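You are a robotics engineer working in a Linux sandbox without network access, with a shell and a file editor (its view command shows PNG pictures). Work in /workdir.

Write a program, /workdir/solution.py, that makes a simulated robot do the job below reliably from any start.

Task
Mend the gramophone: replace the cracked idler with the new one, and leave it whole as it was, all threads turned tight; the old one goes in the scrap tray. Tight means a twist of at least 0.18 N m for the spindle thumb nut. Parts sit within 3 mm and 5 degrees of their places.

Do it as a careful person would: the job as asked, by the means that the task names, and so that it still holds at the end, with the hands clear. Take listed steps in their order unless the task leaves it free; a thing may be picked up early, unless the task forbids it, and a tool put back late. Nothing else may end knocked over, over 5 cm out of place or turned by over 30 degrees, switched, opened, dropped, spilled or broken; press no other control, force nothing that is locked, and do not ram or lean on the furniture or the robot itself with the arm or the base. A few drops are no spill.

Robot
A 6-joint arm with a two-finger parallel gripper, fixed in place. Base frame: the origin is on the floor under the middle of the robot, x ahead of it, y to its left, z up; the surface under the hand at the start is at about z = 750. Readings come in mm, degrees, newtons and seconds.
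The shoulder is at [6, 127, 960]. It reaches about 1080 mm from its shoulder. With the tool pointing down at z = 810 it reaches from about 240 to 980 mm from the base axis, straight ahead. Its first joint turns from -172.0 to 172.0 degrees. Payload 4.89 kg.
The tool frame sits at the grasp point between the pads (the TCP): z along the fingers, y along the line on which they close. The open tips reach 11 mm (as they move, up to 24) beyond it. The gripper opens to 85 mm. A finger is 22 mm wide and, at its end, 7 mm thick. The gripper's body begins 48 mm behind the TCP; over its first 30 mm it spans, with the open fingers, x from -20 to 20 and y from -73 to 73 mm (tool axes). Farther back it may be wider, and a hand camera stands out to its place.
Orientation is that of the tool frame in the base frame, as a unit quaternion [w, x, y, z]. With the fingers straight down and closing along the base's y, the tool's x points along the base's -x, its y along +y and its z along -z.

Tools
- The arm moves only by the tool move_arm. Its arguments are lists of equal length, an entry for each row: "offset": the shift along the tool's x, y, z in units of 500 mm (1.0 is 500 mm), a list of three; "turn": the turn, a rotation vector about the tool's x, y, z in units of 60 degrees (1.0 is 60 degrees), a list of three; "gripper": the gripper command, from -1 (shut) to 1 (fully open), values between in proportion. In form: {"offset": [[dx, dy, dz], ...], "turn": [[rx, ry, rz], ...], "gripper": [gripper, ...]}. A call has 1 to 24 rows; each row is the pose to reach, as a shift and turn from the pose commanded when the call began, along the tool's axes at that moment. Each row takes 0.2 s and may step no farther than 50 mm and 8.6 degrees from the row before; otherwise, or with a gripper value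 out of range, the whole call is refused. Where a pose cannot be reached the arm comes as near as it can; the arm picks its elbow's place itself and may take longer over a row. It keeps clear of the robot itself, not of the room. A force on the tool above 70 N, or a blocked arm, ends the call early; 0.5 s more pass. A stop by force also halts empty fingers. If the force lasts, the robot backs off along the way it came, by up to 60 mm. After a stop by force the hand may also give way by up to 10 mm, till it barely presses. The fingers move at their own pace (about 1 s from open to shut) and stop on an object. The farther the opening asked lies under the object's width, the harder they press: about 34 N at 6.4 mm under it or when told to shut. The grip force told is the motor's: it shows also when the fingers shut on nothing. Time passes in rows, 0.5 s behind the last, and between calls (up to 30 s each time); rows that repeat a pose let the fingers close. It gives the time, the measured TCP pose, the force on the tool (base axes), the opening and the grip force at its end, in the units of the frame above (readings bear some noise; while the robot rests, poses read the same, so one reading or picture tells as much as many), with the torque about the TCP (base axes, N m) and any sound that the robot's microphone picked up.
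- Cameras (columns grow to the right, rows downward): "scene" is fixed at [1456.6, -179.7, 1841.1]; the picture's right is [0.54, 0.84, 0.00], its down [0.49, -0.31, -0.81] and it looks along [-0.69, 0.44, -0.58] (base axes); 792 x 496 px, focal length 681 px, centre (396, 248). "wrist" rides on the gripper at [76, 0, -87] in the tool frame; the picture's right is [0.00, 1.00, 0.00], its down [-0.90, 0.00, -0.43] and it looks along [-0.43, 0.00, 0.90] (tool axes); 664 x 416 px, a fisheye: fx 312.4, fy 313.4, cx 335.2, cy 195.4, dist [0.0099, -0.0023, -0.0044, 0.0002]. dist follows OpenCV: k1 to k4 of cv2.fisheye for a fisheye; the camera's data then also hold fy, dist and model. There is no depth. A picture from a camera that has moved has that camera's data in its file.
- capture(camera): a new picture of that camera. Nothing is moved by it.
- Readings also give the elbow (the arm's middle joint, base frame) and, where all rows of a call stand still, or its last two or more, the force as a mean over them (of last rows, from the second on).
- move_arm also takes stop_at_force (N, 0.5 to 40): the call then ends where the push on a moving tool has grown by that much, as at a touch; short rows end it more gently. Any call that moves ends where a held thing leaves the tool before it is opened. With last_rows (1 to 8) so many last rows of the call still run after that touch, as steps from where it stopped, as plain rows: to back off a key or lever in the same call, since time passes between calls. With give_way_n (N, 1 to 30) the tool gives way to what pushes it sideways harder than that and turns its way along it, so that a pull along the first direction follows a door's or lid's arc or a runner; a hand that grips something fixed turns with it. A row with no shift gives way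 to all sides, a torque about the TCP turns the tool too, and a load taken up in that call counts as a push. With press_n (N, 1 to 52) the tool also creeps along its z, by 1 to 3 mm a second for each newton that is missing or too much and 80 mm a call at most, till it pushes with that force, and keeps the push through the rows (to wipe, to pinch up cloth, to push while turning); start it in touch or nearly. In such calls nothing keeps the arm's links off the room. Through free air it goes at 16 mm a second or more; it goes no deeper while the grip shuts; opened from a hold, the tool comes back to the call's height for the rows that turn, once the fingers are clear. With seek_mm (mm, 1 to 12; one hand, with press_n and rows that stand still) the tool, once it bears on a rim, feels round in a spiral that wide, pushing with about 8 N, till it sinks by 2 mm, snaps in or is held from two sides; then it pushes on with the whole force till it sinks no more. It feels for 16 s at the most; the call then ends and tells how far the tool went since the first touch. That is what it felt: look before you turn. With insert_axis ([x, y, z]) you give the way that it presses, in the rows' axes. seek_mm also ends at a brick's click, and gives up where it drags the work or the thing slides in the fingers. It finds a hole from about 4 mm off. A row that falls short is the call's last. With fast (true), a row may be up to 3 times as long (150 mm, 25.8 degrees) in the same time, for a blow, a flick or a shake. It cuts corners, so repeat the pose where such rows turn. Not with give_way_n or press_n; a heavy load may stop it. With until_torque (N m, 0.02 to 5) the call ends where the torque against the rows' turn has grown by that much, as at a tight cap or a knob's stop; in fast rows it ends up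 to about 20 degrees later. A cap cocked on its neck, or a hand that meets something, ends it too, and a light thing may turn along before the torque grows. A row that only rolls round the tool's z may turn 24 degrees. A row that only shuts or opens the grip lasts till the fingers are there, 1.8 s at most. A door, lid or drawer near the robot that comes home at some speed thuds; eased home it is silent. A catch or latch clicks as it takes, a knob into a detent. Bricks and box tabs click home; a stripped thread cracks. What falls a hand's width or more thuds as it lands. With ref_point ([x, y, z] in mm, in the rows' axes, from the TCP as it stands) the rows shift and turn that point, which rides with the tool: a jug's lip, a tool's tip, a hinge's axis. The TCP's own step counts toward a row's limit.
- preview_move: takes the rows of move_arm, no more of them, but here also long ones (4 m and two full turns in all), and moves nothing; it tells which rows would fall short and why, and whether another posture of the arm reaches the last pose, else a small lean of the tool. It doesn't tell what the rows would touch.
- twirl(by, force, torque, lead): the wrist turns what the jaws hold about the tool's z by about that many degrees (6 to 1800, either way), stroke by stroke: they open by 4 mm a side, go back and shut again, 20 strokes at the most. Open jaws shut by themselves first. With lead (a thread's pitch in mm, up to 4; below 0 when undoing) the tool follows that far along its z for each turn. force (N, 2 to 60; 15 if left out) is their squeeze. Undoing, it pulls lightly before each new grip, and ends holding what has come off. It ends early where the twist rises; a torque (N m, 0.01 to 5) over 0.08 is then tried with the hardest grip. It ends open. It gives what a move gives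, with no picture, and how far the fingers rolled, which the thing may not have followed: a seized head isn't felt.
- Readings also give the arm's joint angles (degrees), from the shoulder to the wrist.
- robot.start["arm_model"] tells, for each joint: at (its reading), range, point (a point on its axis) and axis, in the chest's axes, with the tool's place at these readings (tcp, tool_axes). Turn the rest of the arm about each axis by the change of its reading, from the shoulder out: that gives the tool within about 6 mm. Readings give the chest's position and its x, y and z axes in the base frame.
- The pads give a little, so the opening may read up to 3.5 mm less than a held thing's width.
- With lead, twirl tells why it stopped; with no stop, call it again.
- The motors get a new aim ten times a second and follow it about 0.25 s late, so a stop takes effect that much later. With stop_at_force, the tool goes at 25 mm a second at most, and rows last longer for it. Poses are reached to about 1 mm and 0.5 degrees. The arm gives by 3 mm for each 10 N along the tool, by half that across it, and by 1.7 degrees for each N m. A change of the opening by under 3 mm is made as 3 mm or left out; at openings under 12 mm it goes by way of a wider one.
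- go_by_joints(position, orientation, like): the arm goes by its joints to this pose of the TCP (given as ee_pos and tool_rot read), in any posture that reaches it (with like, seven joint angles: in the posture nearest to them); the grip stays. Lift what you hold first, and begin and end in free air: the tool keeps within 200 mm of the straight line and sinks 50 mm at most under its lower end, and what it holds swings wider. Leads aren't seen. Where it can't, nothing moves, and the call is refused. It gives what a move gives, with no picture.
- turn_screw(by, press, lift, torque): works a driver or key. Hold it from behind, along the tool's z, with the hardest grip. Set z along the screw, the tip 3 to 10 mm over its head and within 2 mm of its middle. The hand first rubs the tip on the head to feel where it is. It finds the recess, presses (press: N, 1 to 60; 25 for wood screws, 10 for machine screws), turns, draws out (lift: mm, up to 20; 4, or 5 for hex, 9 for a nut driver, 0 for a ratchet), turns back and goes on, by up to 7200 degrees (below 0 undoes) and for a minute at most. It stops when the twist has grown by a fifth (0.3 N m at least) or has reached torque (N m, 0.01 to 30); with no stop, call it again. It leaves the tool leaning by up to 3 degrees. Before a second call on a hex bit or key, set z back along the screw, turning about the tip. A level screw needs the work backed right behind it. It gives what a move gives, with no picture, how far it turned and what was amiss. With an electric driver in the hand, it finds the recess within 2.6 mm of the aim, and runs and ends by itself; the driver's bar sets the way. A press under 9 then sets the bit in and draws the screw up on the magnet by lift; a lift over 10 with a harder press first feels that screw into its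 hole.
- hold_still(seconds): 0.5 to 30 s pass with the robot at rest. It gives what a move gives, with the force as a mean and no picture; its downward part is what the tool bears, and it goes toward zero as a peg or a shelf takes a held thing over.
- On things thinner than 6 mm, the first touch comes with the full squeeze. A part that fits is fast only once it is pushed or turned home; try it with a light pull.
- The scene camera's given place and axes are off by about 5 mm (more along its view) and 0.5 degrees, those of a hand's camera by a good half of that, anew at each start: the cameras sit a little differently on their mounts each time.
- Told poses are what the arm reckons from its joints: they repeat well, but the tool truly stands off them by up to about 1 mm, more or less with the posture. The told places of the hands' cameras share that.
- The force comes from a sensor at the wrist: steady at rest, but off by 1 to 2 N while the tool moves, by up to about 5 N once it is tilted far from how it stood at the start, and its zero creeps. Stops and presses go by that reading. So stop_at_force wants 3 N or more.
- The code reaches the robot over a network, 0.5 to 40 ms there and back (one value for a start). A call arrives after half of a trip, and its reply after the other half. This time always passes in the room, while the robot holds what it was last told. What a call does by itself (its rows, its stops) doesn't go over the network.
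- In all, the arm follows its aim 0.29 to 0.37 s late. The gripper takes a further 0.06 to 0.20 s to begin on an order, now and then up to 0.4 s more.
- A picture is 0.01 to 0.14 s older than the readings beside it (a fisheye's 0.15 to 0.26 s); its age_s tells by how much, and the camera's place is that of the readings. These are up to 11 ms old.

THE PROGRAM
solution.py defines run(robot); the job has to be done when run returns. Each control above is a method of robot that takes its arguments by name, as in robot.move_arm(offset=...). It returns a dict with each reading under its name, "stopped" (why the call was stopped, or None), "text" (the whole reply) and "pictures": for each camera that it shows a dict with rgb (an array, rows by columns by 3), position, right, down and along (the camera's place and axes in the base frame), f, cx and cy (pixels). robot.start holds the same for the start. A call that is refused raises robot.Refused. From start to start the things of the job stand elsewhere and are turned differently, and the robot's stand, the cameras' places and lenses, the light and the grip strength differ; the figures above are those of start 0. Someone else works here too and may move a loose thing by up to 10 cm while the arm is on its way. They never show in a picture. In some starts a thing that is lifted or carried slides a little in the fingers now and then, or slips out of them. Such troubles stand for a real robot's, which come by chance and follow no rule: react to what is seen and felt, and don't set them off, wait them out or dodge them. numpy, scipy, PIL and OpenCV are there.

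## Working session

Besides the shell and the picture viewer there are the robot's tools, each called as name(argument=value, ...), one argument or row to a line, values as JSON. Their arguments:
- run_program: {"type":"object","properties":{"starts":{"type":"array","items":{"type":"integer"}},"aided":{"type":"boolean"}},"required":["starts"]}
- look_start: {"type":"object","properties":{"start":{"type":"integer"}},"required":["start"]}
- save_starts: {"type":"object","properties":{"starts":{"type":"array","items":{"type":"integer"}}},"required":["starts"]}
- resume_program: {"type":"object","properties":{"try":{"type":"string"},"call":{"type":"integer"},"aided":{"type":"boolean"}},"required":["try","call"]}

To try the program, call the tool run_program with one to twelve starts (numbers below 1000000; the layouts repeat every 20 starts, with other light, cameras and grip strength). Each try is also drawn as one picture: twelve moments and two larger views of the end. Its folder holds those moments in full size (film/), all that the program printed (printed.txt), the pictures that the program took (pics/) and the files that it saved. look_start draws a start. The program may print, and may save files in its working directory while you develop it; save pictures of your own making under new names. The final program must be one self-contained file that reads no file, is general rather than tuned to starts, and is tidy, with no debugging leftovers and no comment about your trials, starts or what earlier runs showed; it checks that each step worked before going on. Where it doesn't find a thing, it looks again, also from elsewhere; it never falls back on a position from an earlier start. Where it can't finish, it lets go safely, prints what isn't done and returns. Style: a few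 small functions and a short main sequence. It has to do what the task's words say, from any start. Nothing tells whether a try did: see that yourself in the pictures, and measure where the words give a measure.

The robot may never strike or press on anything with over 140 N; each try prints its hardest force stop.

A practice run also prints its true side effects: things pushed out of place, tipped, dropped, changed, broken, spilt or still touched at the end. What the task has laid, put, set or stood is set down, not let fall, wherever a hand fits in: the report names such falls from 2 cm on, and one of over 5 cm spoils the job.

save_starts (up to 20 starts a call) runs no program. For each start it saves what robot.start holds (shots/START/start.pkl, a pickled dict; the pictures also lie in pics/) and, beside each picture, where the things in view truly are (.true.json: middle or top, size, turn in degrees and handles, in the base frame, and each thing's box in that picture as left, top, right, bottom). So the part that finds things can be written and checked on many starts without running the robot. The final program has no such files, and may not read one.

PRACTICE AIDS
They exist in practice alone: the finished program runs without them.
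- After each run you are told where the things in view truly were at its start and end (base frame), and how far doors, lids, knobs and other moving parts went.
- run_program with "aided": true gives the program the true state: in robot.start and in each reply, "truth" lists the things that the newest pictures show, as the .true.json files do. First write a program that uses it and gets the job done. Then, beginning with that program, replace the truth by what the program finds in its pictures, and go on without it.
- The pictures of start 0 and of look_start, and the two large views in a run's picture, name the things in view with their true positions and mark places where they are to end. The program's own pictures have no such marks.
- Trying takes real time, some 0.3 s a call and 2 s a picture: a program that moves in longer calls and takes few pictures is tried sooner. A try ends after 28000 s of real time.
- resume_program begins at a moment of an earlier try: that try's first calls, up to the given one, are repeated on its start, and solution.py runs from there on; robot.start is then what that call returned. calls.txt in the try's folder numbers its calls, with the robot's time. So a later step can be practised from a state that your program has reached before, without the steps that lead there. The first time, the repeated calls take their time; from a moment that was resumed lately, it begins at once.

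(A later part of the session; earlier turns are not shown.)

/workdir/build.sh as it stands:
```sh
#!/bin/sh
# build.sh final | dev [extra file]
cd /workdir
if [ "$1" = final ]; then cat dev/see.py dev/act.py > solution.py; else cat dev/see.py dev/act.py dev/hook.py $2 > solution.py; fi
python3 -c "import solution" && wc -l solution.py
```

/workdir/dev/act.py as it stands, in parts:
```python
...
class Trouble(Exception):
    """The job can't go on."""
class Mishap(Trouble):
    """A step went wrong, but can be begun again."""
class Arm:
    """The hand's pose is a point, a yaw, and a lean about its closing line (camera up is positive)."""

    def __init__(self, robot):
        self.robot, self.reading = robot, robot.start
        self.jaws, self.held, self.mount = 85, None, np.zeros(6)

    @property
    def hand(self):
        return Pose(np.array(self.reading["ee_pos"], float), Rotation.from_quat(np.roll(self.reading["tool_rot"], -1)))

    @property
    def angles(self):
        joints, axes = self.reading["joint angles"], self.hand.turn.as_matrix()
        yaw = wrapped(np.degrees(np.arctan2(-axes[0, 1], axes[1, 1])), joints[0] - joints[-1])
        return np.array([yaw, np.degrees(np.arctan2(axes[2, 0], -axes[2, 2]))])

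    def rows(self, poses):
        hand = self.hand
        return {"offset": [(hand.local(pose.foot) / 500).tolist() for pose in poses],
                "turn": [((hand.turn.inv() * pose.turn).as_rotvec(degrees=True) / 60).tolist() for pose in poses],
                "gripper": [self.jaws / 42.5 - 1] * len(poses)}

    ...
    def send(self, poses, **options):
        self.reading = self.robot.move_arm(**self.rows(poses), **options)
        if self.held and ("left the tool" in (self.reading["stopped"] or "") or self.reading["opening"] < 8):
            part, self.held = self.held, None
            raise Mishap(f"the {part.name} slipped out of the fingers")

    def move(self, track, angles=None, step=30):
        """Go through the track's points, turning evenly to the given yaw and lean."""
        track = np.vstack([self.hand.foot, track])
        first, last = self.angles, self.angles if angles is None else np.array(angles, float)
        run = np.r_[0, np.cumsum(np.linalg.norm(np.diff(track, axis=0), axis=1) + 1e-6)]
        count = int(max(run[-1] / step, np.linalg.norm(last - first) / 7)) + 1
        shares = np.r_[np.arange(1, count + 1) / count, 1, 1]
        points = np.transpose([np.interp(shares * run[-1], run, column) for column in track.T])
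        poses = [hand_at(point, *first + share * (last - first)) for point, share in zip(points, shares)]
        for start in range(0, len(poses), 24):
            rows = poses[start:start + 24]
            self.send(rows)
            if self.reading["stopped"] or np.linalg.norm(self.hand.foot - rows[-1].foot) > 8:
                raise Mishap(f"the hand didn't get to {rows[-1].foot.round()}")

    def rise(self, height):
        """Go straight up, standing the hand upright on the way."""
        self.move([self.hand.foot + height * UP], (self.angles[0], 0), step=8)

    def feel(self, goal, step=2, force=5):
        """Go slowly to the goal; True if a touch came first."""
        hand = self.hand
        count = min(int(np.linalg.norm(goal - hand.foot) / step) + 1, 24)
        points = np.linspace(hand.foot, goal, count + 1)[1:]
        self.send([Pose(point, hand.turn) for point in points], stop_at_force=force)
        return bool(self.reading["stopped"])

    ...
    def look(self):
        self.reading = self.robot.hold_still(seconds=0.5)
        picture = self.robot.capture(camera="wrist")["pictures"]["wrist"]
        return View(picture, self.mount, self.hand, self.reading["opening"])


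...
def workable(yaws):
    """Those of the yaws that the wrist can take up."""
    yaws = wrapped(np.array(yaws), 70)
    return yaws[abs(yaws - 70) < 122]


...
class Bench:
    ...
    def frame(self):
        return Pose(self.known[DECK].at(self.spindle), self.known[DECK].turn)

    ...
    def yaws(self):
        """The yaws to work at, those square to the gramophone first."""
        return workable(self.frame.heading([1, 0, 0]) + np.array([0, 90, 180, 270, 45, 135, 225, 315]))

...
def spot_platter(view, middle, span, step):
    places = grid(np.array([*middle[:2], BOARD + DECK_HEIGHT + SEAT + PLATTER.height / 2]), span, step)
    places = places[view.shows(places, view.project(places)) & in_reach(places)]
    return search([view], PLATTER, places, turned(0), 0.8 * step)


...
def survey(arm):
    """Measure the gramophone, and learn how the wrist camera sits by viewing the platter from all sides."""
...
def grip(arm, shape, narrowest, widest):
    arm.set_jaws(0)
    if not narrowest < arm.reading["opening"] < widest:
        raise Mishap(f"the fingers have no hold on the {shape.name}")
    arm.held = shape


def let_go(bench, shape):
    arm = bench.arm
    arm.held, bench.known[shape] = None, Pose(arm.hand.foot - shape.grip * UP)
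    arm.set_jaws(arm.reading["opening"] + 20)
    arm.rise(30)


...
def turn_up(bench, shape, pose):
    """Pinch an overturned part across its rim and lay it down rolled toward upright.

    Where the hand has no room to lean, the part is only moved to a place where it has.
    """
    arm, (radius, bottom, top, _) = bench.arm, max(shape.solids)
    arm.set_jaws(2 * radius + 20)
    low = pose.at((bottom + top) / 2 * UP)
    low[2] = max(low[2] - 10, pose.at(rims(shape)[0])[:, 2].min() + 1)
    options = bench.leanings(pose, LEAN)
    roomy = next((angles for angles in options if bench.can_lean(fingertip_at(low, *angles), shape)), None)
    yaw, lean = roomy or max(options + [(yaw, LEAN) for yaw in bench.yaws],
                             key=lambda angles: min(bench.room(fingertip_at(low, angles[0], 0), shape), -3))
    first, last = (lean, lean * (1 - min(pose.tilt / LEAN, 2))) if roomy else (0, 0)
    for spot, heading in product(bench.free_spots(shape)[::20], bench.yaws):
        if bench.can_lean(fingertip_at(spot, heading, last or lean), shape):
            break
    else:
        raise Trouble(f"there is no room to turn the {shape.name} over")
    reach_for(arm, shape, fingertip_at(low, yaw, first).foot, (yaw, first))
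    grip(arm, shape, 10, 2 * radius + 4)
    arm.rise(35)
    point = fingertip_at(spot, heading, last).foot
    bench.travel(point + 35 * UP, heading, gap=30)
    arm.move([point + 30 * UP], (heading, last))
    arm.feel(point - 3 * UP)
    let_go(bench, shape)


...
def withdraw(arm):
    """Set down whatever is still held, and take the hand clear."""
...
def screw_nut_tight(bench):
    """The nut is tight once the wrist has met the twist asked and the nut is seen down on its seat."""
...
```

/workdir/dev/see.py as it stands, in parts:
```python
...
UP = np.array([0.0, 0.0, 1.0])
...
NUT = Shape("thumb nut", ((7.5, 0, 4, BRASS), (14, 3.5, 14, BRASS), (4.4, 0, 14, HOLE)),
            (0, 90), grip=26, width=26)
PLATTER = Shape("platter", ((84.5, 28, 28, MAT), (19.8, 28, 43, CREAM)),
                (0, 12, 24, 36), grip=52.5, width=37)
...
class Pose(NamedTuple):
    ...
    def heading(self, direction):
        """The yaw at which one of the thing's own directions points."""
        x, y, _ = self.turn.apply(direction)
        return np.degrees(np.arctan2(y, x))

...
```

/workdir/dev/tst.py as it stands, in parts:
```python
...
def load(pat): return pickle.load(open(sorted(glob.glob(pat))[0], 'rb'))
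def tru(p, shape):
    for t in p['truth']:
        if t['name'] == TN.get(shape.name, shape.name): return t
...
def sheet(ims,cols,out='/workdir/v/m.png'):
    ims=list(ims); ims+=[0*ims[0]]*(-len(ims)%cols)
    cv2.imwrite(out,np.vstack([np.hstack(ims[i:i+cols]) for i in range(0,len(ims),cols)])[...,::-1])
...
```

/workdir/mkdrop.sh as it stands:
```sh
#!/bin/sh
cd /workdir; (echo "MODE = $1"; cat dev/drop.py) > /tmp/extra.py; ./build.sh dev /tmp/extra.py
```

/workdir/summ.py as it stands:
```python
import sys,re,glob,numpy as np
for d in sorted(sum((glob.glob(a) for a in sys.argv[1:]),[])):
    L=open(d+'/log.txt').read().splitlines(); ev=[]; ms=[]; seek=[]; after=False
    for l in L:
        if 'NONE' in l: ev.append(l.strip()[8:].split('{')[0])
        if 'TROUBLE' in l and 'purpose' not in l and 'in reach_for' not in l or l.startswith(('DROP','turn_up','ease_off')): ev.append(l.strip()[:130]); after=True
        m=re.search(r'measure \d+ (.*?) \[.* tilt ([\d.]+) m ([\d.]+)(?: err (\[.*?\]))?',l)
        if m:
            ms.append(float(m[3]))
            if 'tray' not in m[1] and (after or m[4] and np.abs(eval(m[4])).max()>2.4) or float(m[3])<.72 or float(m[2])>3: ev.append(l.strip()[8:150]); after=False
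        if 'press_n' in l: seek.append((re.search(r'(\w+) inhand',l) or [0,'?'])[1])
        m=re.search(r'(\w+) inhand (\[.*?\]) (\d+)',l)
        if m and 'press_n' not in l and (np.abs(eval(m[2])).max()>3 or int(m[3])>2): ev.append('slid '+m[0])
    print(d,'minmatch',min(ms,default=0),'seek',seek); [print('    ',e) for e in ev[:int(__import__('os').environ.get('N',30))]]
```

```bash
cd /workdir && grep -n -A36 "bring \['new idler" runs/030_start1/log.txt | cut -c1-300; echo; echo ==== 10; grep -n "DROP\|TROUBLE\|left the\|70 N\|above\|turn_up\|blocked" runs/030_start10/log.txt | cut -c1-330; echo ==== 14;  grep -n "DROP\|TROUBLE\|left the\|turn_up" runs/030_start14/log.txt | cut -c1-330
```

```text
70:bring ['new idler', [-62.9, -44.1, 5.0], 'gramophone']
71-  measure 64 new idler [305.4, 645.8, 760.8] tilt 0.0 m 0.95 err [-0.6, 0.8, -0.2] true tilt 0
72-pick ['new idler']
73-reach_for ['new idler', [305.4, 645.8, 794.8], (np.float64(-7.231414501072521), 0)]
74-  send 840.1 {'stop_at_force': 5} goal [305.4, 645.8, 794.8] at [304.9, 645.8, 795.1] op 35.1 F [-0.3, 0.0, 0.2] 
75-DROP ('new idler', 'gramophone') 0.47 [66.2, 1.4, 75.9]
76-  measure 67 new idler [206.7, 615.5, 838.6] tilt 61.3 m 0.93 err [0.0, 0.4, 0.4] true tilt 62
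77-turn_up ['new idler']
78-reach_for ['new idler', [202.8, 615.9, 854.7], (np.float64(82.76858549892748), 0)]
79-  send 898.9 {'stop_at_force': 5} goal [202.8, 615.9, 854.7] at [202.8, 616.2, 854.7] op 70.0 F [-0.3, -0.2, 0.4] 
80-  send 902.8 {} goal [202.0, 616.3, 890.0] at [202.5, 614.5, 873.5] op 29.3 F [3.7, 0.8, -11.1] stopped in row 5: the held thing left the tool; the commanded pose is now the measured one
81-TROUBLE in turn_up the new idler slipped out of the fingers
82-  measure 70 new idler [213.4, 611.6, 839.2] tilt 65.0 m 0.92 err [0.4, 0.7, 0.4] true tilt 66
83-turn_up ['new idler']
84-reach_for ['new idler', [209.4, 612.1, 855.1], (np.float64(82.76858549892748), 0)]
85-  send 960.9 {'stop_at_force': 5} goal [209.4, 612.1, 855.1] at [209.5, 611.6, 854.9] op 70.4 F [-1.0, 0.0, 0.2] 
86-  send 969.6 {} goal [322.1, 638.3, 839.0] at [314.9, 638.3, 871.7] op 20.0 F [-0.1, -1.4, -0.4] stopped in row 15: the force on the tool passed its limit at 73 N (the readings are from after the stop); the commanded pose is now the measured one new idler inhand [-0.5, -0.6, -12.3] 88
87-TROUBLE in turn_up the hand didn't get to [322. 638. 839.]
88-put ['new idler', [322.1, 638.3, 761.0], None]
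89-  send 972.0 {} goal [322.1, 638.3, 821.0] at [320.7, 641.5, 854.5] op 19.6 F [-4.4, -2.0, 8.0] stopped in row 5: the force on the tool passed its limit at 70 N (the readings are from after the stop); the commanded pose is now the measured one new idler inhand [-3.3, -0.1, -21.5] 89
90-TROUBLE in put the hand didn't get to [322. 638. 821.]
91-put ['new idler', [322.1, 638.3, 761.0], None]
92-TROUBLE in put the hand didn't get to [322. 638. 821.]
93-put ['new idler', [322.1, 638.3, 761.0], None]
94-  send 974.5 {} goal [322.1, 638.3, 821.0] at [324.5, 644.7, 848.4] op 19.6 F [-3.7, -3.6, 10.9] stopped in row 3: the force on the tool passed its limit at 91 N (the readings are from after the stop); the commanded pose is now the measured one new idler inhand [-3.6, -0.3, -21.6] 89
95-TROUBLE in put the hand didn't get to [322. 638. 821.]
96-put ['new idler', [322.1, 638.3, 761.0], None]
97-TROUBLE in put the hand didn't get to [322. 638. 821.]
98-put ['new idler', [322.1, 638.3, 761.0], None]
99-  send 976.9 {} goal [322.1, 638.3, 821.0] at [325.5, 645.7, 848.5] op 19.6 F [-3.6, -3.1, 9.5] stopped in row 3: the force on the tool passed its limit at 91 N (the readings are from after the stop); the commanded pose is now the measured one new idler inhand [-3.6, -0.3, -21.5] 89
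100-TROUBLE in put the hand didn't get to [322. 638. 821.]
101-put ['new idler', [322.1, 638.3, 761.0], None]
102-TROUBLE in put the hand didn't get to [322. 638. 821.]
103-put ['new idler', [322.1, 638.3, 761.0], None]
104-  send 979.3 {} goal [322.1, 638.3, 821.0] at [326.8, 647.2, 848.4] op 19.6 F [-2.6, -3.5, 9.5] stopped in row 3: the force on the tool passed its limit at 89 N (the readings are from after the stop); the commanded pose is now the measured one new idler inhand [-3.2, 0.2, -21.6] 88
105-TROUBLE in put the hand didn't get to [322. 638. 821.]
106-put ['new idler', [322.1, 638.3, 761.0], None]

==== 10
13:  send 260.3 {} goal [212.9, 456.2, 915.0] at [212.9, 456.2, 915.4] op 0.0 F [0.0, -0.6, -0.8] stopped in row 4: the held thing left the tool; the commanded pose is now the measured one
14:DROP ('thumb nut', None) 0.29 [0.2, -0.4, 98.4]
33:TROUBLE in put the platter slipped out of the fingers
44:DROP ('cracked idler', 'scrap tray') 0.56 [183.5, -56.6, 76.1]
60:DROP ('new idler', 'gramophone') 0.72 [8.6, -23.3, 104.9]
86:DROP ('thumb nut', 'gramophone') 0.96 [-0.2, 0.7, 97.7]
97:turn_up ['thumb nut']
102:turn_up ['thumb nut']
107:turn_up ['thumb nut']
==== 14
13:DROP ('thumb nut', None) 0.42 [-67.8, -32.4, 70.8]
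40:DROP ('cracked idler', 'scrap tray') 0.68 [206.8, -58.5, 46.1]
56:  send 648.5 {} goal [429.5, 612.2, 846.7] at [429.6, 612.6, 846.8] op 0.0 F [0.5, -0.6, -0.5] stopped in row 8: the held thing left the tool; the commanded pose is now the measured one
57:DROP ('new idler', 'gramophone') 0.79 [218.0, 70.2, 29.8]
73:DROP ('platter', 'gramophone') 0.52 [-73.7, 20.9, 124.5]
89:DROP ('thumb nut', 'gramophone') 0.77 [0.3, 0.8, 97.7]
```

View /workdir/runs/030_start1/film.png

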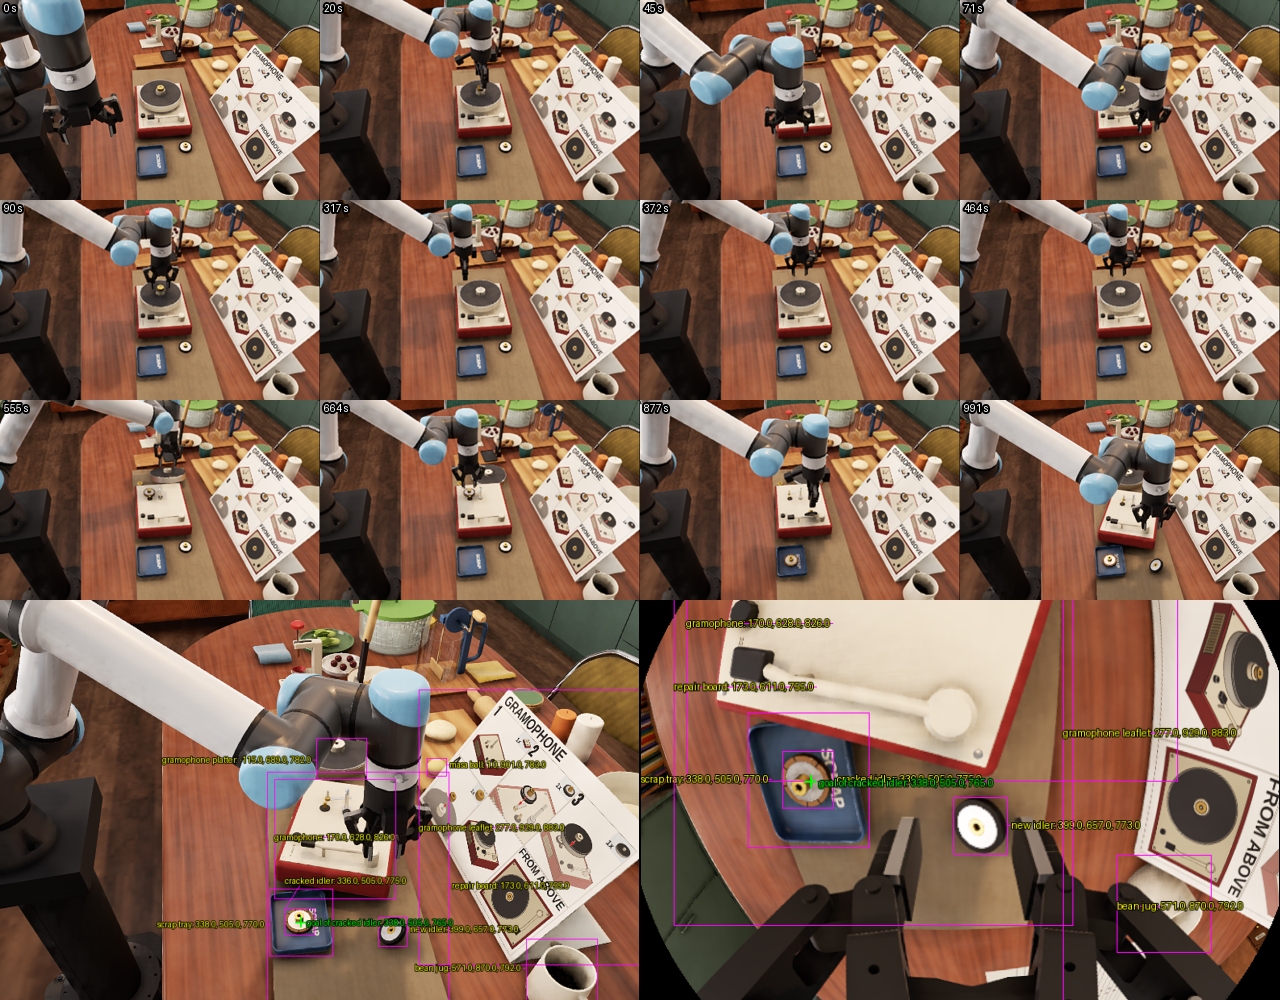

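```bash
cd /workdir && sed -n '10,36p;84,125p' runs/030_start10/log.txt | cut -c1-260; grep -n -i "force on the tool\|passed its limit" runs/030_start10/calls.txt | head; sed -n 1,3p runs/030_start10/calls.txt | cut -c1-200; echo; grep -l "slipped out" runs/*/printed.txt | while read f; do echo $f $(grep -c "slipped out" $f); done; ls -d runs/* | wc -l
```

```text
  send 85.5 {'stop_at_force': 5} goal [212.6, 456.6, 892.1] at [212.7, 457.1, 892.4] op 46.4 F [0.1, -0.1, 0.6] 
twirl_nut [np.float64(49.10838060423839), -1, [0.6, 0.15, 0.15, 0.15, 0.15]]
  twirl 258.3 [212.9, 456.2, 903.9] -380.0 [0.09, -0.03, -0.02] it has come off its thread and is still held
  send 260.3 {} goal [212.9, 456.2, 915.0] at [212.9, 456.2, 915.4] op 0.0 F [0.0, -0.6, -0.8] stopped in row 4: the held thing left the tool; the commanded pose is now the measured one
DROP ('thumb nut', None) 0.29 [0.2, -0.4, 98.4]
  fit1 18 gramophone moved [0.2, -0.0, 0.0] [0.0, 0.0, 0.1] m 0.58 err [-0.2, 0.8, 0.0] true tilt 0
  measure 18 thumb nut [212.9, 456.6, 873.5] tilt 0.0 m 0.94 err [0.9, -0.4, 1.5] true tilt 0
pick ['thumb nut']
reach_for ['thumb nut', [212.9, 456.6, 899.5], (np.float64(9.349976791660154), 0)]
  send 284.1 {'stop_at_force': 5} goal [212.9, 456.6, 899.5] at [212.8, 456.2, 900.2] op 46.0 F [0.1, -0.3, 0.0] 
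ease_off []
  send 298.3 {'stop_at_force': 8} goal [212.8, 456.2, 909.2] at [211.6, 455.3, 908.8] op 27.9 F [0.3, 0.3, -1.0] 
put ['thumb nut', [62.8, 350.9, 761.0], None]
  send 310.4 {'stop_at_force': 5} goal [62.8, 350.9, 773.0] at [62.4, 350.8, 788.8] op 27.9 F [0.2, -0.1, 1.1] stopped in row 17: the force on the tool chan thumb nut inhand [0.5, -0.7, 1.8] 0
  measure 21 thumb nut [62.5, 350.4, 761.4] tilt 0.0 m 0.89 err [0.5, 0.4, 0.4] true tilt 0
bring ['platter', (-205, 60)]
  fit1 24 gramophone moved [0.2, -0.2, 0.0] [0.0, 0.0, 0.0] m 0.5 err [-0.1, 0.6, 0.0] true tilt 0
  measure 24 platter [212.8, 456.6, 822.3] tilt 0.6 m 0.99 err [0.7, -0.6, 0.8] true tilt 0
pick ['platter']
reach_for ['platter', [212.4, 456.3, 874.8], (np.float64(9.349976791660154), 0)]
  send 352.4 {'stop_at_force': 5} goal [212.4, 456.3, 874.8] at [212.2, 456.4, 874.9] op 56.7 F [-0.1, -0.5, 0.4] 
put ['platter', [0.6, 482.5, 761.0], None]
  send 364.4 {'stop_at_force': 5} goal [0.6, 482.5, 799.5] at [1.5, 483.4, 827.8] op 0.0 F [0.2, -1.1, 5.9] stopped in row 18: the force on the tool pass
TROUBLE in put the platter slipped out of the fingers
  measure 27 platter [1.8, 484.3, 761.0] tilt 0.2 m 0.85 err [-0.2, 0.2, 0.5] true tilt 0
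  fit1 30 gramophone moved [0.6, 0.2, 0.0] [0.0, 0.0, -0.0] m 0.51 err [0.2, 1.0, 0.0] true tilt 0
  measure 30 cracked idler [187.1, 407.8, 821.3] tilt 0.0 m 0.87 err [0.1, -0.2, -0.7] true tilt 0
reach_for ['thumb nut', [62.4, 350.5, 787.8], (np.float64(9.349976791660154), 0)]
  send 774.4 {'stop_at_force': 5} goal [62.4, 350.5, 787.8] at [62.5, 350.9, 787.4] op 46.4 F [-0.6, -0.3, 0.5] 
DROP ('thumb nut', 'gramophone') 0.96 [-0.2, 0.7, 97.7]
  fit1 72 gramophone moved [0.6, 0.0, 0.0] [0.0, 0.0, -0.0] m 0.5 err [0.2, 0.8, 0.0] true tilt 0
  measure 72 thumb nut [165.3, 431.0, 846.9] tilt 0.0 m 0.96 err [0.3, 0.0, -2.1] true tilt 178
pick ['thumb nut']
reach_for ['thumb nut', [165.3, 431.0, 872.9], (np.float64(9.349976791660154), 0)]
  send 798.9 {'stop_at_force': 5} goal [165.3, 431.0, 872.9] at [165.6, 430.7, 872.5] op 45.6 F [0.2, 0.0, 0.1] 
put ['thumb nut', [212.6, 456.6, 872.0], 'gramophone']
  fit1 73 gramophone moved [0.1, -0.0, 0.0] [0.0, 0.0, 0.1] m 0.51 err [-0.2, 0.8, 0.0] true tilt 0
  send 809.3 {'stop_at_force': 5} goal [212.6, 456.6, 884.0] at [212.1, 456.4, 892.2] op 26.0 F [-0.8, -0.1, -0.5] stopped in row 14: the force on the tool chan thumb nut inhand [-1.0, 0.5, -1.8] 179
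  fit1 76 gramophone moved [-0.0, -0.1, 0.0] [0.0, 0.0, 0.1] m 0.59 err [-0.3, 0.7, 0.0] true tilt 0
  measure 76 thumb nut [213.3, 456.9, 879.0] tilt 180.0 m 0.92 err [0.3, 0.9, -0.0] true tilt 180
turn_up ['thumb nut']
reach_for ['thumb nut', [222.4, 458.4, 890.7], (np.float64(9.349976791660154), 45)]
  send 832.4 {'stop_at_force': 5} goal [222.4, 458.4, 890.7] at [222.4, 459.1, 890.0] op 49.1 F [-1.1, 1.0, 1.0] 
  send 847.2 {'stop_at_force': 5} goal [49.4, 423.1, 782.7] at [48.9, 423.0, 786.1] op 25.6 F [-0.9, 0.1, 1.7] stopped in row 17: the force on the tool chan thumb nut inhand [-3.8, 0.7, 0.7] 97
  measure 79 thumb nut [53.6, 430.8, 773.2] tilt 90.7 m 0.73 err [-0.2, 0.3, -0.9] true tilt 90
turn_up ['thumb nut']
reach_for ['thumb nut', [58.8, 437.7, 787.1], (np.float64(52.98910345417863), 0)]
  send 873.1 {'stop_at_force': 5} goal [58.8, 437.7, 787.1] at [58.7, 438.3, 787.3] op 48.7 F [-0.1, -0.1, 0.1] 
  send 887.4 {'stop_at_force': 5} goal [54.8, 430.6, 782.0] at [54.4, 431.1, 787.2] op 26.0 F [-0.3, -0.3, 1.2] stopped in row 17: the force on the tool chan thumb nut inhand [1.1, 0.5, -5.8] 90
  measure 82 thumb nut [61.0, 426.0, 773.5] tilt 90.8 m 0.75 err [0.3, 0.0, -0.6] true tilt 90
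turn_up ['thumb nut']
reach_for ['thumb nut', [46.4, 436.3, 788.2], (np.float64(144.84202213706823), 45)]
  send 919.9 {'stop_at_force': 5} goal [46.4, 436.3, 788.2] at [46.1, 435.6, 787.8] op 48.7 F [0.2, -1.1, 2.0] 
  send 935.0 {'stop_at_force': 5} goal [49.4, 423.1, 782.7] at [49.5, 423.4, 786.0] op 26.0 F [-1.5, -0.1, 0.5] stopped in row 17: the force on the tool chan thumb nut inhand [-1.3, 0.7, -0.8] 1
  measure 85 thumb nut [57.2, 434.7, 762.4] tilt 0.0 m 0.9 err [0.2, 0.7, 1.4] true tilt 0
pick ['thumb nut']
reach_for ['thumb nut', [57.2, 434.7, 788.4], (np.float64(9.349976791660154), 0)]
  send 958.0 {'stop_at_force': 5} goal [57.2, 434.7, 788.4] at [57.3, 434.7, 787.9] op 46.0 F [-0.2, 0.0, 0.3] 
put ['thumb nut', [212.6, 456.6, 872.0], 'gramophone']
  fit1 86 gramophone moved [2.4, 0.3, 0.0] [0.0, 0.0, 0.0] m 0.5 err [0.1, 0.1, 0.0] true tilt 0
  send 969.1 {'stop_at_force': 5} goal [215.1, 456.9, 884.0] at [215.1, 456.9, 901.7] op 25.6 F [-0.4, -0.1, 0.7] stopped in row 9: the force on the tool chang thumb nut inhand [0.1, 0.2, 3.7] 0
  send 974.7 {'press_n': 8, 'seek_mm': 4} goal [215.1, 456.9, 901.7] at [215.1, 456.8, 901.3] op 26.0 F [-0.3, 0.7, 0.5] stopped in row 4: it sank and bears again, or is held from two sides; the commanded pose is now the measured one thumb nut inhand [0.1, 0.1
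  fit1 89 gramophone moved [0.1, -0.1, 0.0] [0.0, 0.0, 0.1] m 0.58 err [0.2, -0.0, 0.0] true tilt 0
  measure 89 thumb nut [215.1, 456.6, 873.8] tilt 0.0 m 0.94 err [0.1, -0.4, 1.8] true tilt 0
reach_for ['thumb nut', [215.1, 456.6, 899.8], (np.float64(9.384761951885125), 0)]
  send 995.2 {'stop_at_force': 5} goal [215.1, 456.6, 899.8] at [215.2, 457.2, 899.5] op 46.0 F [-0.1, -0.1, 0.2] 
twirl_nut [np.float64(56.81698752869954), 1, [0.24, 0.24, 0.24, 0.24, 0.24]]
  twirl 1160.1 [215.8, 457.1, 892.9] 134.0 [0.03, -0.02, 0.05] the twist at the wrist rose to the torque asked for
  fit1 92 gramophone moved [-0.1, -0.1, 0.0] [0.0, 0.0, 0.0] m 0.59 err [-0.0, 0.0, 0.0] true tilt 0
1 2.2 s move_arm
2 4.7 s move_arm
3 5.7 s hold_still

runs/024_start3/printed.txt 1
runs/029_start10/printed.txt 1
runs/030_start1/printed.txt 1
runs/030_start10/printed.txt 2
runs/030_start14/printed.txt 1
63
```

```bash
cd /workdir && python3 - <<'E'
s=open('dev/act.py').read()
old=s[s.index("            self.send(rows)\n"):s.index("    def rise(")]
new='''            self.send(rows)
            if self.reading["stopped"] and not self.lost_hold:
                raise Trouble("the hand met something where nothing should be")
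            if self.lost_hold or np.linalg.norm(self.hand.foot - rows[-1].foot) > 8:
                raise Mishap(f"the hand didn't get to {rows[-1].foot.round()}")

'''
s=s.replace(old,new)
s=s.replace('''        if self.held and ("left the tool" in (self.reading["stopped"] or "") or self.reading["opening"] < 8):''','''        if self.held and (self.lost_hold or self.reading["opening"] < 8):''')
s=s.replace('''    def rows(self, poses):''','''    @property
    def lost_hold(self):
        return "left the tool" in (self.reading["stopped"] or "")

    def rows(self, poses):''')
s=s.replace('''    grip(arm, shape, 10, 2 * radius + 4)
    arm.rise(35)
''','''    grip(arm, shape, 10, 2 * radius + 4)
    if arm.feel(arm.hand.foot + 35 * UP, force=7):
        let_go(bench, shape)
        raise Mishap(f"the {shape.name} is caught on something")
''')
open('dev/act.py','w').write(s)
E
./mkdrop.sh "{'kind':'carry',('thumb nut',None):1,('platter',None):.6,('cracked idler','scrap tray'):1,('new idler','gramophone'):1,('platter','gramophone'):.8,('thumb nut','gramophone'):1}"
```

```text
903 solution.py
```

run_program(
  starts=[1,12,16,17],
  aided=true,
)

```text
start 1: the program ran to its end; ended at 1416 s after 573 calls; force stops 0; side effects: none; picture: runs/031_start1/film.png
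truly, at the start (base frame, mm): gramophone middle [111.0, 599.0, 819.0], turned -7.0 degrees; new idler middle [306.0, 645.0, 771.0], turned -7.0 degrees; gramophone platter middle [81.0, 603.0, 843.0], turned -7.0 degrees; spindle thumb nut middle [81.0, 603.0, 872.0], turned -7.0 degrees; scrap top [340.0, 510.0, 765.0], turned -7.0 degrees; scrap tray middle [340.0, 510.0, 770.0], turned -7.0 degrees
truly, at the end (base frame, mm): gramophone middle [111.0, 599.0, 819.0], turned -7.0 degrees; gramophone platter middle [82.0, 602.0, 843.0], turned 4.0 degrees; spindle thumb nut middle [-14.0, 571.0, 824.0], turned -146.0 degrees; cracked idler middle [339.0, 509.0, 775.0], turned 177.0 degrees; scrap top [340.0, 510.0, 765.0], turned -7.0 degrees; repair board middle [173.0, 611.0, 755.0], turned -7.0 degrees; nutcracker middle [-300.0, 685.0, 784.0], turned 0.0 degrees; masa ball middle [1.0, 901.0, 783.0]; nutcracker lever middle [-300.0, 808.0, 946.0], turned to -95.0 degrees (shut -95.0, open 0.0); scrap tray middle [340.0, 510.0, 770.0], turned -7.0 degrees; pastry board middle [-100.0, 970.0, 758.0], turned -90.0 degrees; pastry dough middle [-140.0, 970.0, 783.0]; masa ball middle [11.0, 991.0, 783.0]
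truly, parts that move: nutcracker lever turns from -95 (shut) to 0 (open) degrees: -95 at the start, -95 to -95 on the way, -95 at the end; cherry stoner plunger slides from 0 (shut) to 34 (open) mm: -0 at the start, -0 to -0 on the way, -0 at the end
Starting the step again: dropped on purpose.
Starting the step again: the thumb nut slipped out of the fingers.
Starting the step again: dropped on purpose.
Starting the step again: dropped on purpose.
Starting the step again: dropped on purpose.
Starting the step again: the fingers can't get down round the new idler.
Starting the step again: the hand didn't get to [196. 613. 997.].
Starting the step again: the new idler is caught on something.
Starting the step again: dropped on purpose.
Starting the step again: the fingers can't get down round the platter.
Starting the step again: dropped on purpose.
Starting the step again: the fingers can't get down round the thumb nut.
Starting the step again: the fingers can't get down round the thumb nut.
Starting the step again: the fingers can't get down round the thumb nut.
Starting the step again: the fingers can't get down round the thumb nut.
Starting the step again: the fingers can't get down round the thumb nut.
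Starting the step again: the fingers can't get down round the thumb nut.
Starting the step again: the fingers can't get down round the thumb nut.
Starting the step again: the fingers can't get down round the thumb nut.
Starting the step again: the fingers can't get down round the thumb nut.
Starting the step again: the fingers can't get down round the thumb nut.
Starting the step again: the fingers can't get down round the thumb nut.
Starting the step again: the fingers can't get down round the thumb nut.
Starting the step again: the fingers can't get down round the thumb nut.
Stopped: the thumb nut can't be got to its place. Not done: screw nut tight

start 12: the program ran to its end; ended at 1116 s after 391 calls; force stops 0; side effects: none; picture: runs/031_start12/film.png
truly, at the start (base frame, mm): gramophone middle [379.0, 633.0, 819.0], turned 2.0 degrees; new idler middle [564.0, 710.0, 771.0], turned 2.0 degrees; gramophone platter middle [349.0, 632.0, 843.0], turned 2.0 degrees; spindle thumb nut middle [349.0, 632.0, 872.0], turned 2.0 degrees; scrap top [619.0, 582.0, 765.0], turned 2.0 degrees
truly, at the end (base frame, mm): gramophone middle [377.0, 633.0, 819.0], turned 2.0 degrees; gramophone platter middle [347.0, 632.0, 843.0], turned -178.0 degrees; spindle thumb nut middle [347.0, 632.0, 872.0], turned -111.0 degrees; cracked idler middle [621.0, 580.0, 775.0], turned 2.0 degrees; scrap top [619.0, 582.0, 765.0], turned 2.0 degrees; repair board middle [438.0, 655.0, 755.0], turned 2.0 degrees; scrap tray middle [619.0, 582.0, 770.0], turned 2.0 degrees; gramophone leaflet middle [425.0, 1010.0, 883.0], turned 3.0 degrees
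truly, parts that move: nutcracker lever turns from -95 (shut) to 0 (open) degrees: -95 at the start, -95 to -95 on the way, -95 at the end
Starting the step again: dropped on purpose.
Starting the step again: dropped on purpose.
Starting the step again: dropped on purpose.
Starting the step again: dropped on purpose.
Starting the step again: dropped on purpose.
The gramophone is mended.

start 16: the program ran to its end; ended at 1186 s after 421 calls; force stops 0; side effects: none; picture: runs/031_start16/film.png
truly, at the start (base frame, mm): gramophone middle [219.0, 670.0, 819.0], turned 0.0 degrees; new idler middle [407.0, 740.0, 771.0], turned 0.0 degrees; gramophone platter middle [189.0, 670.0, 843.0], turned 0.0 degrees; spindle thumb nut middle [189.0, 670.0, 872.0], turned 0.0 degrees; scrap top [457.0, 610.0, 765.0], turned 0.0 degrees; cherry stoner plunger middle [-390.0, 770.0, 937.0], slid to -0.0 (shut 0.0, open 34.0); nutcracker middle [-200.0, 785.0, 784.0], turned 0.0 degrees; nutcracker lever middle [-200.0, 908.0, 946.0], turned to -95.0 degrees (shut -95.0, open 0.0); cherry stoner middle [-390.0, 780.0, 822.0], turned 0.0 degrees
truly, at the end (base frame, mm): gramophone middle [217.0, 673.0, 819.0], turned -1.0 degrees; gramophone platter middle [187.0, 674.0, 843.0], turned 42.0 degrees; spindle thumb nut middle [187.0, 674.0, 872.0], turned 18.0 degrees; cracked idler middle [460.0, 608.0, 775.0], turned 1.0 degrees; scrap top [457.0, 610.0, 765.0], turned 0.0 degrees; repair board middle [279.0, 690.0, 755.0], turned 0.0 degrees; scrap tray middle [457.0, 610.0, 770.0], turned 0.0 degrees; masa ball middle [101.0, 1001.0, 783.0]; gramophone leaflet middle [373.0, 1013.0, 883.0], turned 0.0 degrees
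truly, parts that move: cherry stoner plunger slides from 0 (shut) to 34 (open) mm: -0 at the start, -0 to -0 on the way, -0 at the end; nutcracker lever turns from -95 (shut) to 0 (open) degrees: -95 at the start, -95 to -95 on the way, -95 at the end
Starting the step again: dropped on purpose.
Starting the step again: dropped on purpose.
Starting the step again: dropped on purpose.
Starting the step again: dropped on purpose.
Starting the step again: the new idler doesn't go down in its place.
Starting the step again: dropped on purpose.
Starting the step again: dropped on purpose.
The gramophone is mended.

start 17: the program ran to its end; ended at 1324 s after 472 calls; force stops 0; side effects: none; picture: runs/031_start17/film.png
truly, at the start (base frame, mm): gramophone middle [183.0, 518.0, 819.0], turned 4.0 degrees; new idler middle [366.0, 600.0, 771.0], turned 4.0 degrees; gramophone platter middle [153.0, 516.0, 843.0], turned 4.0 degrees; spindle thumb nut middle [153.0, 516.0, 872.0], turned 4.0 degrees; scrap top [424.0, 474.0, 765.0], turned 4.0 degrees; scrap tray middle [424.0, 474.0, 770.0], turned 4.0 degrees
truly, at the end (base frame, mm): gramophone middle [183.0, 518.0, 819.0], turned 4.0 degrees; gramophone platter middle [153.0, 515.0, 843.0], turned -146.0 degrees; spindle thumb nut middle [153.0, 516.0, 872.0], turned 122.0 degrees; cracked idler middle [424.0, 472.0, 775.0], turned -110.0 degrees; scrap top [424.0, 474.0, 765.0], turned 4.0 degrees; repair board middle [241.0, 542.0, 755.0], turned 4.0 degrees; scrap tray middle [424.0, 474.0, 770.0], turned 4.0 degrees; gramophone leaflet middle [327.0, 848.0, 883.0], turned 2.0 degrees; masa ball middle [51.0, 851.0, 783.0]
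truly, parts that move: nutcracker lever turns from -95 (shut) to 0 (open) degrees: -95 at the start, -95 to -95 on the way, -95 at the end; cherry stoner plunger slides from 0 (shut) to 34 (open) mm: -0 at the start, -0 to -0 on the way, -0 at the end
Starting the step again: dropped on purpose.
Starting the step again: dropped on purpose.
Starting the step again: dropped on purpose.
Starting the step again: the fingers have no hold on the new idler.
Starting the step again: dropped on purpose.
Starting the step again: dropped on purpose.
Starting the step again: dropped on purpose.
The gramophone is mended.
```

```bash
cd /workdir && grep -n -A14 "DROP ('thumb nut', 'gram" runs/031_start1/log.txt | cut -c1-250; grep -n -B4 -A3 "didn't get\|is caught" runs/031_start1/log.txt | cut -c1-250; N=14 python3 summ.py 'runs/031_start1[267]'; python3 - <<'E'
exec(open('/workdir/dev/tst.py').read())
fs=sorted(glob.glob('/workdir/runs/031_start1/*.pkl'))[-2:]
sheet([pickle.load(open(f,'rb'))['rgb'] for f in fs],2)
p=pickle.load(open(fs[0],'rb')); print(tru(p,PLATTER), tru(p,NUT))
E
```

```text
117:DROP ('thumb nut', 'gramophone') 0.58 [-46.6, -23.2, 85.3]
118-  measure 90 thumb nut [-14.7, 571.4, 816.4] tilt 0.0 m 0.91 err [-0.7, 0.4, -0.6] true tilt 0
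119-pick ['thumb nut']
120-reach_for ['thumb nut', [-14.7, 571.4, 842.4], (np.float64(-7.196928920643344), 0)]
121-  send 1187.6 {'stop_at_force': 5} goal [-14.7, 571.4, 842.4] at [-15.0, 572.2, 868.1] op 46.8 F [-1.1, -1.1, 2.7] stopped in row 3: the force on the tool chang
122-TROUBLE in reach_for the fingers can't get down round the thumb nut
123-TROUBLE in pick the fingers can't get down round the thumb nut
124-  measure 93 thumb nut [-14.5, 571.4, 816.4] tilt 0.0 m 0.9 err [-0.5, 0.4, -0.6] true tilt 0
125-pick ['thumb nut']
126-reach_for ['thumb nut', [-14.5, 571.4, 842.4], (np.float64(-7.196928920643344), 0)]
127-  send 1206.3 {'stop_at_force': 5} goal [-14.5, 571.4, 842.4] at [-14.5, 573.2, 866.2] op 47.2 F [-0.7, -1.3, 2.1] stopped in row 4: the force on the tool chang
128-TROUBLE in reach_for the fingers can't get down round the thumb nut
129-TROUBLE in pick the fingers can't get down round the thumb nut
130-  measure 96 thumb nut [-14.4, 571.3, 817.1] tilt 0.0 m 0.88 err [-0.4, 0.3, 0.1] true tilt 0
131-pick ['thumb nut']
70-turn_up ['new idler']
71-reach_for ['new idler', [198.4, 612.5, 852.0], (np.float64(82.80307107935664), 0)]
72-  send 843.4 {'stop_at_force': 5} goal [198.4, 612.5, 852.0] at [198.3, 612.5, 852.5] op 70.0 F [0.0, -0.3, 0.3] 
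73-  send 847.0 {'stop_at_force': 7} goal [199.0, 612.3, 887.8] at [199.4, 612.0, 860.9] op 36.0 F [0.6, 0.0, 0.5] stopped in row 7: the force on the tool chang new idler inhand [0.6, 5.3, -14.1] 49
74:TROUBLE in turn_up the new idler is caught on something
75-  measure 64 new idler [204.5, 611.3, 836.5] tilt 53.2 m 0.94 err [-0.5, 1.1, -0.5] true tilt 54
76-turn_up ['new idler']
77-reach_for ['new idler', [200.9, 611.7, 853.2], (np.float64(82.80307107935664), 0)]
runs/031_start12 minmatch 0.77 seek ['platter', 'nut']
     DROP ('thumb nut', None) 0.95 [-138.5, -67.3, 38.5]
     18 thumb nut NONE [227.2, 568.5, 768.0] 
     21 thumb nut NONE [224.4, 566.1, 768.0] 
     24 thumb nut [227.1, 567.5, 760.4] tilt 0.0 m 0.87 err [0.1, -0.5, -0.6] true tilt 0
     DROP ('platter', None) 0.26 [-91.2, 27.3, 125.0]
     33 platter [281.8, 636.8, 828.7] tilt 19.7 m 0.97 err [-0.4, -0.4, -0.0] true tilt 20
     DROP ('cracked idler', 'scrap tray') 0.31 [96.9, -51.4, 75.9]
     51 cracked idler [407.4, 584.4, 816.6] tilt 0.0 m 0.95 err [-0.6, -0.6, -0.4] true tilt 0
     DROP ('new idler', 'gramophone') 0.2 [152.8, 41.3, 75.2]
     64 new idler [534.5, 696.1, 760.5] tilt 0.0 m 0.77 err [-0.5, -0.9, -0.5] true tilt 0
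     DROP ('thumb nut', 'gramophone') 0.1 [-128.2, -63.1, 39.6]
     81 thumb nut [188.6, 546.3, 761.4] tilt 0.0 m 0.91 err [0.6, -0.7, 0.4] true tilt 0
runs/031_start16 minmatch 0.81 seek ['idler', 'platter', 'nut']
     DROP ('thumb nut', None) 0.49 [-73.8, -36.4, 71.2]
     18 thumb nut [132.7, 641.2, 849.4] tilt 0.0 m 1.0 err [0.7, 0.2, 1.4] true tilt 2
     DROP ('platter', None) 0.41 [-114.0, 33.9, 96.8]
     27 platter [62.6, 713.9, 797.7] tilt 24.2 m 0.93 err [0.0, -0.1, 0.3] true tilt 25
     DROP ('cracked idler', 'scrap tray') 0.12 [37.7, -47.3, 76.2]
     45 cracked idler [207.0, 623.3, 826.0] tilt 21.3 m 0.95 err [0.7, 0.3, 0.3] true tilt 21
     DROP ('new idler', 'gramophone') 0.87 [-33.0, -42.9, 84.9]
     58 new idler [184.5, 635.3, 828.5] tilt 28.7 m 0.88 err [0.6, 0.0, -0.7] true tilt 29
     slid idler inhand [1.4, -0.0, 0.6] 12
     TROUBLE in put the new idler doesn't go down in its place
     slid idler inhand [1.0, -0.2, 0.0] 11
     62 gramophone [218.1, 673.1, 816.4] tilt 0.0 m 0.87 err [1.1, 0.1, 0.0] true tilt 0
     DROP ('platter', 'gramophone') 0.82 [0.1, -0.6, 124.7]
     75 platter [121.7, 683.4, 829.2] tilt 19.4 m 0.95 err [0.5, 0.5, 0.5] true tilt 20
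runs/031_start17 minmatch 0.79 seek []
     DROP ('thumb nut', None) 0.24 [-43.6, -20.6, 87.4]
     18 thumb nut [125.9, 497.4, 852.3] tilt 0.0 m 0.86 err [-1.1, -1.6, -0.7] true tilt 36
     slid nut inhand [-0.6, -0.3, -0.3] 35
     DROP ('platter', None) 0.43 [-124.1, 36.5, 80.6]
     27 platter [-3.4, 565.2, 792.6] tilt 21.1 m 0.97 err [-0.1, -1.0, 0.6] true tilt 22
     DROP ('cracked idler', 'scrap tray') 0.45 [144.1, -54.1, 77.1]
     45 cracked idler [240.8, 470.4, 821.5] tilt 11.6 m 0.9 err [0.8, -0.8, -0.7] true tilt 12
     TROUBLE in pick the fingers have no hold on the new idler
     58 new idler [458.5, 618.1, 760.8] tilt 0.0 m 0.96 err [0.5, -0.9, -0.2] true tilt 0
     DROP ('new idler', 'gramophone') 0.65 [57.5, -11.2, 77.7]
     61 new idler [257.0, 527.6, 829.1] tilt 30.1 m 0.95 err [0.0, -0.8, -0.2] true tilt 30
     DROP ('platter', 'gramophone') 0.11 [-153.5, 44.0, 64.5]
     71 platter [-49.5, 556.7, 760.9] tilt 0.1 m 0.79 err [0.5, -0.3, 0.4] true tilt 0
     DROP ('thumb nut', 'gramophone') 0.64 [-35.6, -17.6, 97.7]
{'name': 'gramophone platter', 'centre': [82.0, 603.0, 843.0], 'size': [169.0, 169.0, 43.0], 'yaw': 7.0, 'tilt': 0, 'foot_top_z': [822.0, 865.0]} {'name': 'spindle thumb nut', 'centre': [-14.0, 571.0, 824.0], 'size': [26.0, 26.0, 14.0], 'yaw': -146.0, 'tilt': 0, 'foot_top_z': [817.0, 831.0]}
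```

View /workdir/v/m.png

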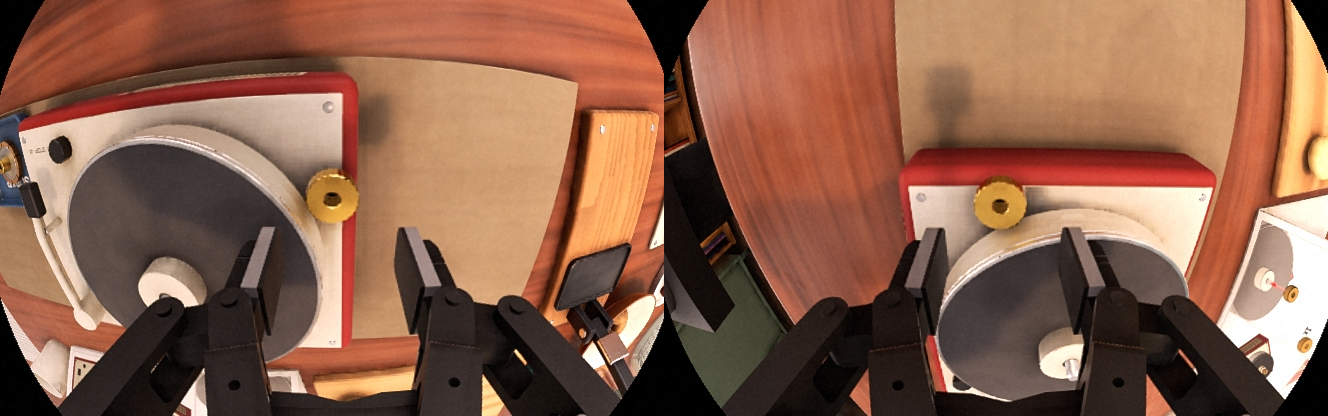

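```bash
cd /workdir && python3 - <<'E'
s=open('dev/act.py').read()
s=s.replace('''        return workable(self.frame.heading([1, 0, 0]) + np.array([0, 90, 180, 270, 45, 135, 225, 315]))''','''        offsets = sorted(range(0, 360, 15), key=lambda offset: (offset % 90 > 0, offset % 45 > 0))
        return workable(self.frame.heading([1, 0, 0]) + np.array(offsets))''')
open('dev/act.py','w').write(s)
E
cat > /tmp/x4.py <<'E'

def run(robot):
    arm = Arm(robot); arm.rise(150)
    arm.move([[82, 603, 1100]], (0, 0))
    global locate_platter
    locate_platter = lambda arm: spot_platter(arm.look(), arm.hand.foot, 400, 5)[1]
    bench = survey(arm); screw_nut_tight(bench); withdraw(arm); print('done')
E
./build.sh dev /tmp/x4.py; grep -n " 118[0-9]\.\| 119[0-9]\." runs/031_start1/calls.txt | head -20
```

```text
875 solution.py
411:411 1183.0 s move_arm
412:412 1184.0 s hold_still
413:413 1184.0 s capture
414:414 1186.5 s move_arm
415:415 1187.6 s move_arm
416:416 1188.4 s move_arm
417:417 1190.1 s move_arm
418:418 1191.9 s move_arm
419:419 1193.0 s hold_still
420:420 1193.0 s capture
421:421 1196.8 s move_arm
422:422 1197.8 s hold_still
423:423 1197.8 s capture
```

resume_program(
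  try="runs/031_start1",
  call=413,
  aided=true,
)

```text
start 1: the program ran to its end; ended at 1454 s after 72 calls; force stops 0; side effects: none; picture: runs/032_start1/film.png
truly, at the start (base frame, mm): gramophone middle [111.0, 599.0, 819.0], turned -7.0 degrees; new idler middle [306.0, 645.0, 771.0], turned -7.0 degrees; gramophone platter middle [81.0, 603.0, 843.0], turned -7.0 degrees; spindle thumb nut middle [81.0, 603.0, 872.0], turned -7.0 degrees; scrap top [340.0, 510.0, 765.0], turned -7.0 degrees; scrap tray middle [340.0, 510.0, 770.0], turned -7.0 degrees
truly, at the end (base frame, mm): gramophone middle [111.0, 599.0, 819.0], turned -7.0 degrees; gramophone platter middle [81.0, 603.0, 843.0], turned -8.0 degrees; spindle thumb nut middle [81.0, 603.0, 872.0], turned 163.0 degrees; cracked idler middle [339.0, 509.0, 775.0], turned 177.0 degrees; scrap top [340.0, 510.0, 765.0], turned -7.0 degrees; repair board middle [173.0, 611.0, 755.0], turned -7.0 degrees; scrap tray middle [340.0, 510.0, 770.0], turned -7.0 degrees; masa ball middle [1.0, 901.0, 783.0]; gramophone leaflet middle [277.0, 929.0, 883.0], turned -1.0 degrees; nutcracker lever middle [-300.0, 808.0, 946.0], turned to -95.0 degrees (shut -95.0, open 0.0)
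truly, parts that move: nutcracker lever turns from -95 (shut) to 0 (open) degrees: -95 at the start, -95 to -95 on the way, -95 at the end; cherry stoner plunger slides from 0 (shut) to 34 (open) mm: -0 at the start, -0 to -0 on the way, -0 at the end
done
```

```bash
cd /workdir && ./build.sh final && (python3 -m pyflakes solution.py 2>&1 | head); awk 'length>120{print FILENAME": "FNR": "length}' solution.py; grep -n -i "truth\|pickle\|open(\|debug\|trial\|_log" solution.py; python3 - <<'E'
import ast,re
src=open('/workdir/solution.py').read(); t=ast.parse(src)
names=[n.name for n in ast.walk(t) if isinstance(n,(ast.FunctionDef,ast.ClassDef))]+[x.id for n in t.body if isinstance(n,ast.Assign) for g in n.targets for x in ast.walk(g) if isinstance(x,ast.Name)]
print('used once:',[n for n in names if len(re.findall(r'\b'+n+r'\b',src))<2])
print('longest:',sorted(((n.end_lineno-n.lineno+1,n.name) for n in ast.walk(t) if isinstance(n,ast.FunctionDef)),reverse=True)[:6])
E
```

```text
813 solution.py
python3.13: No module named pyflakes
solution.py: 176: 121
solution.py: 556: 121
230:        trial = moved(amounts)
231:        gaps = [((view.project(trial.at(points), mount + change[6:]) - pixels) * across).sum(1)
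used once: []
longest: [(29, 'turn_up'), (26, 'fit'), (24, 'bring'), (17, 'put'), (16, 'survey'), (16, 'move')]
```

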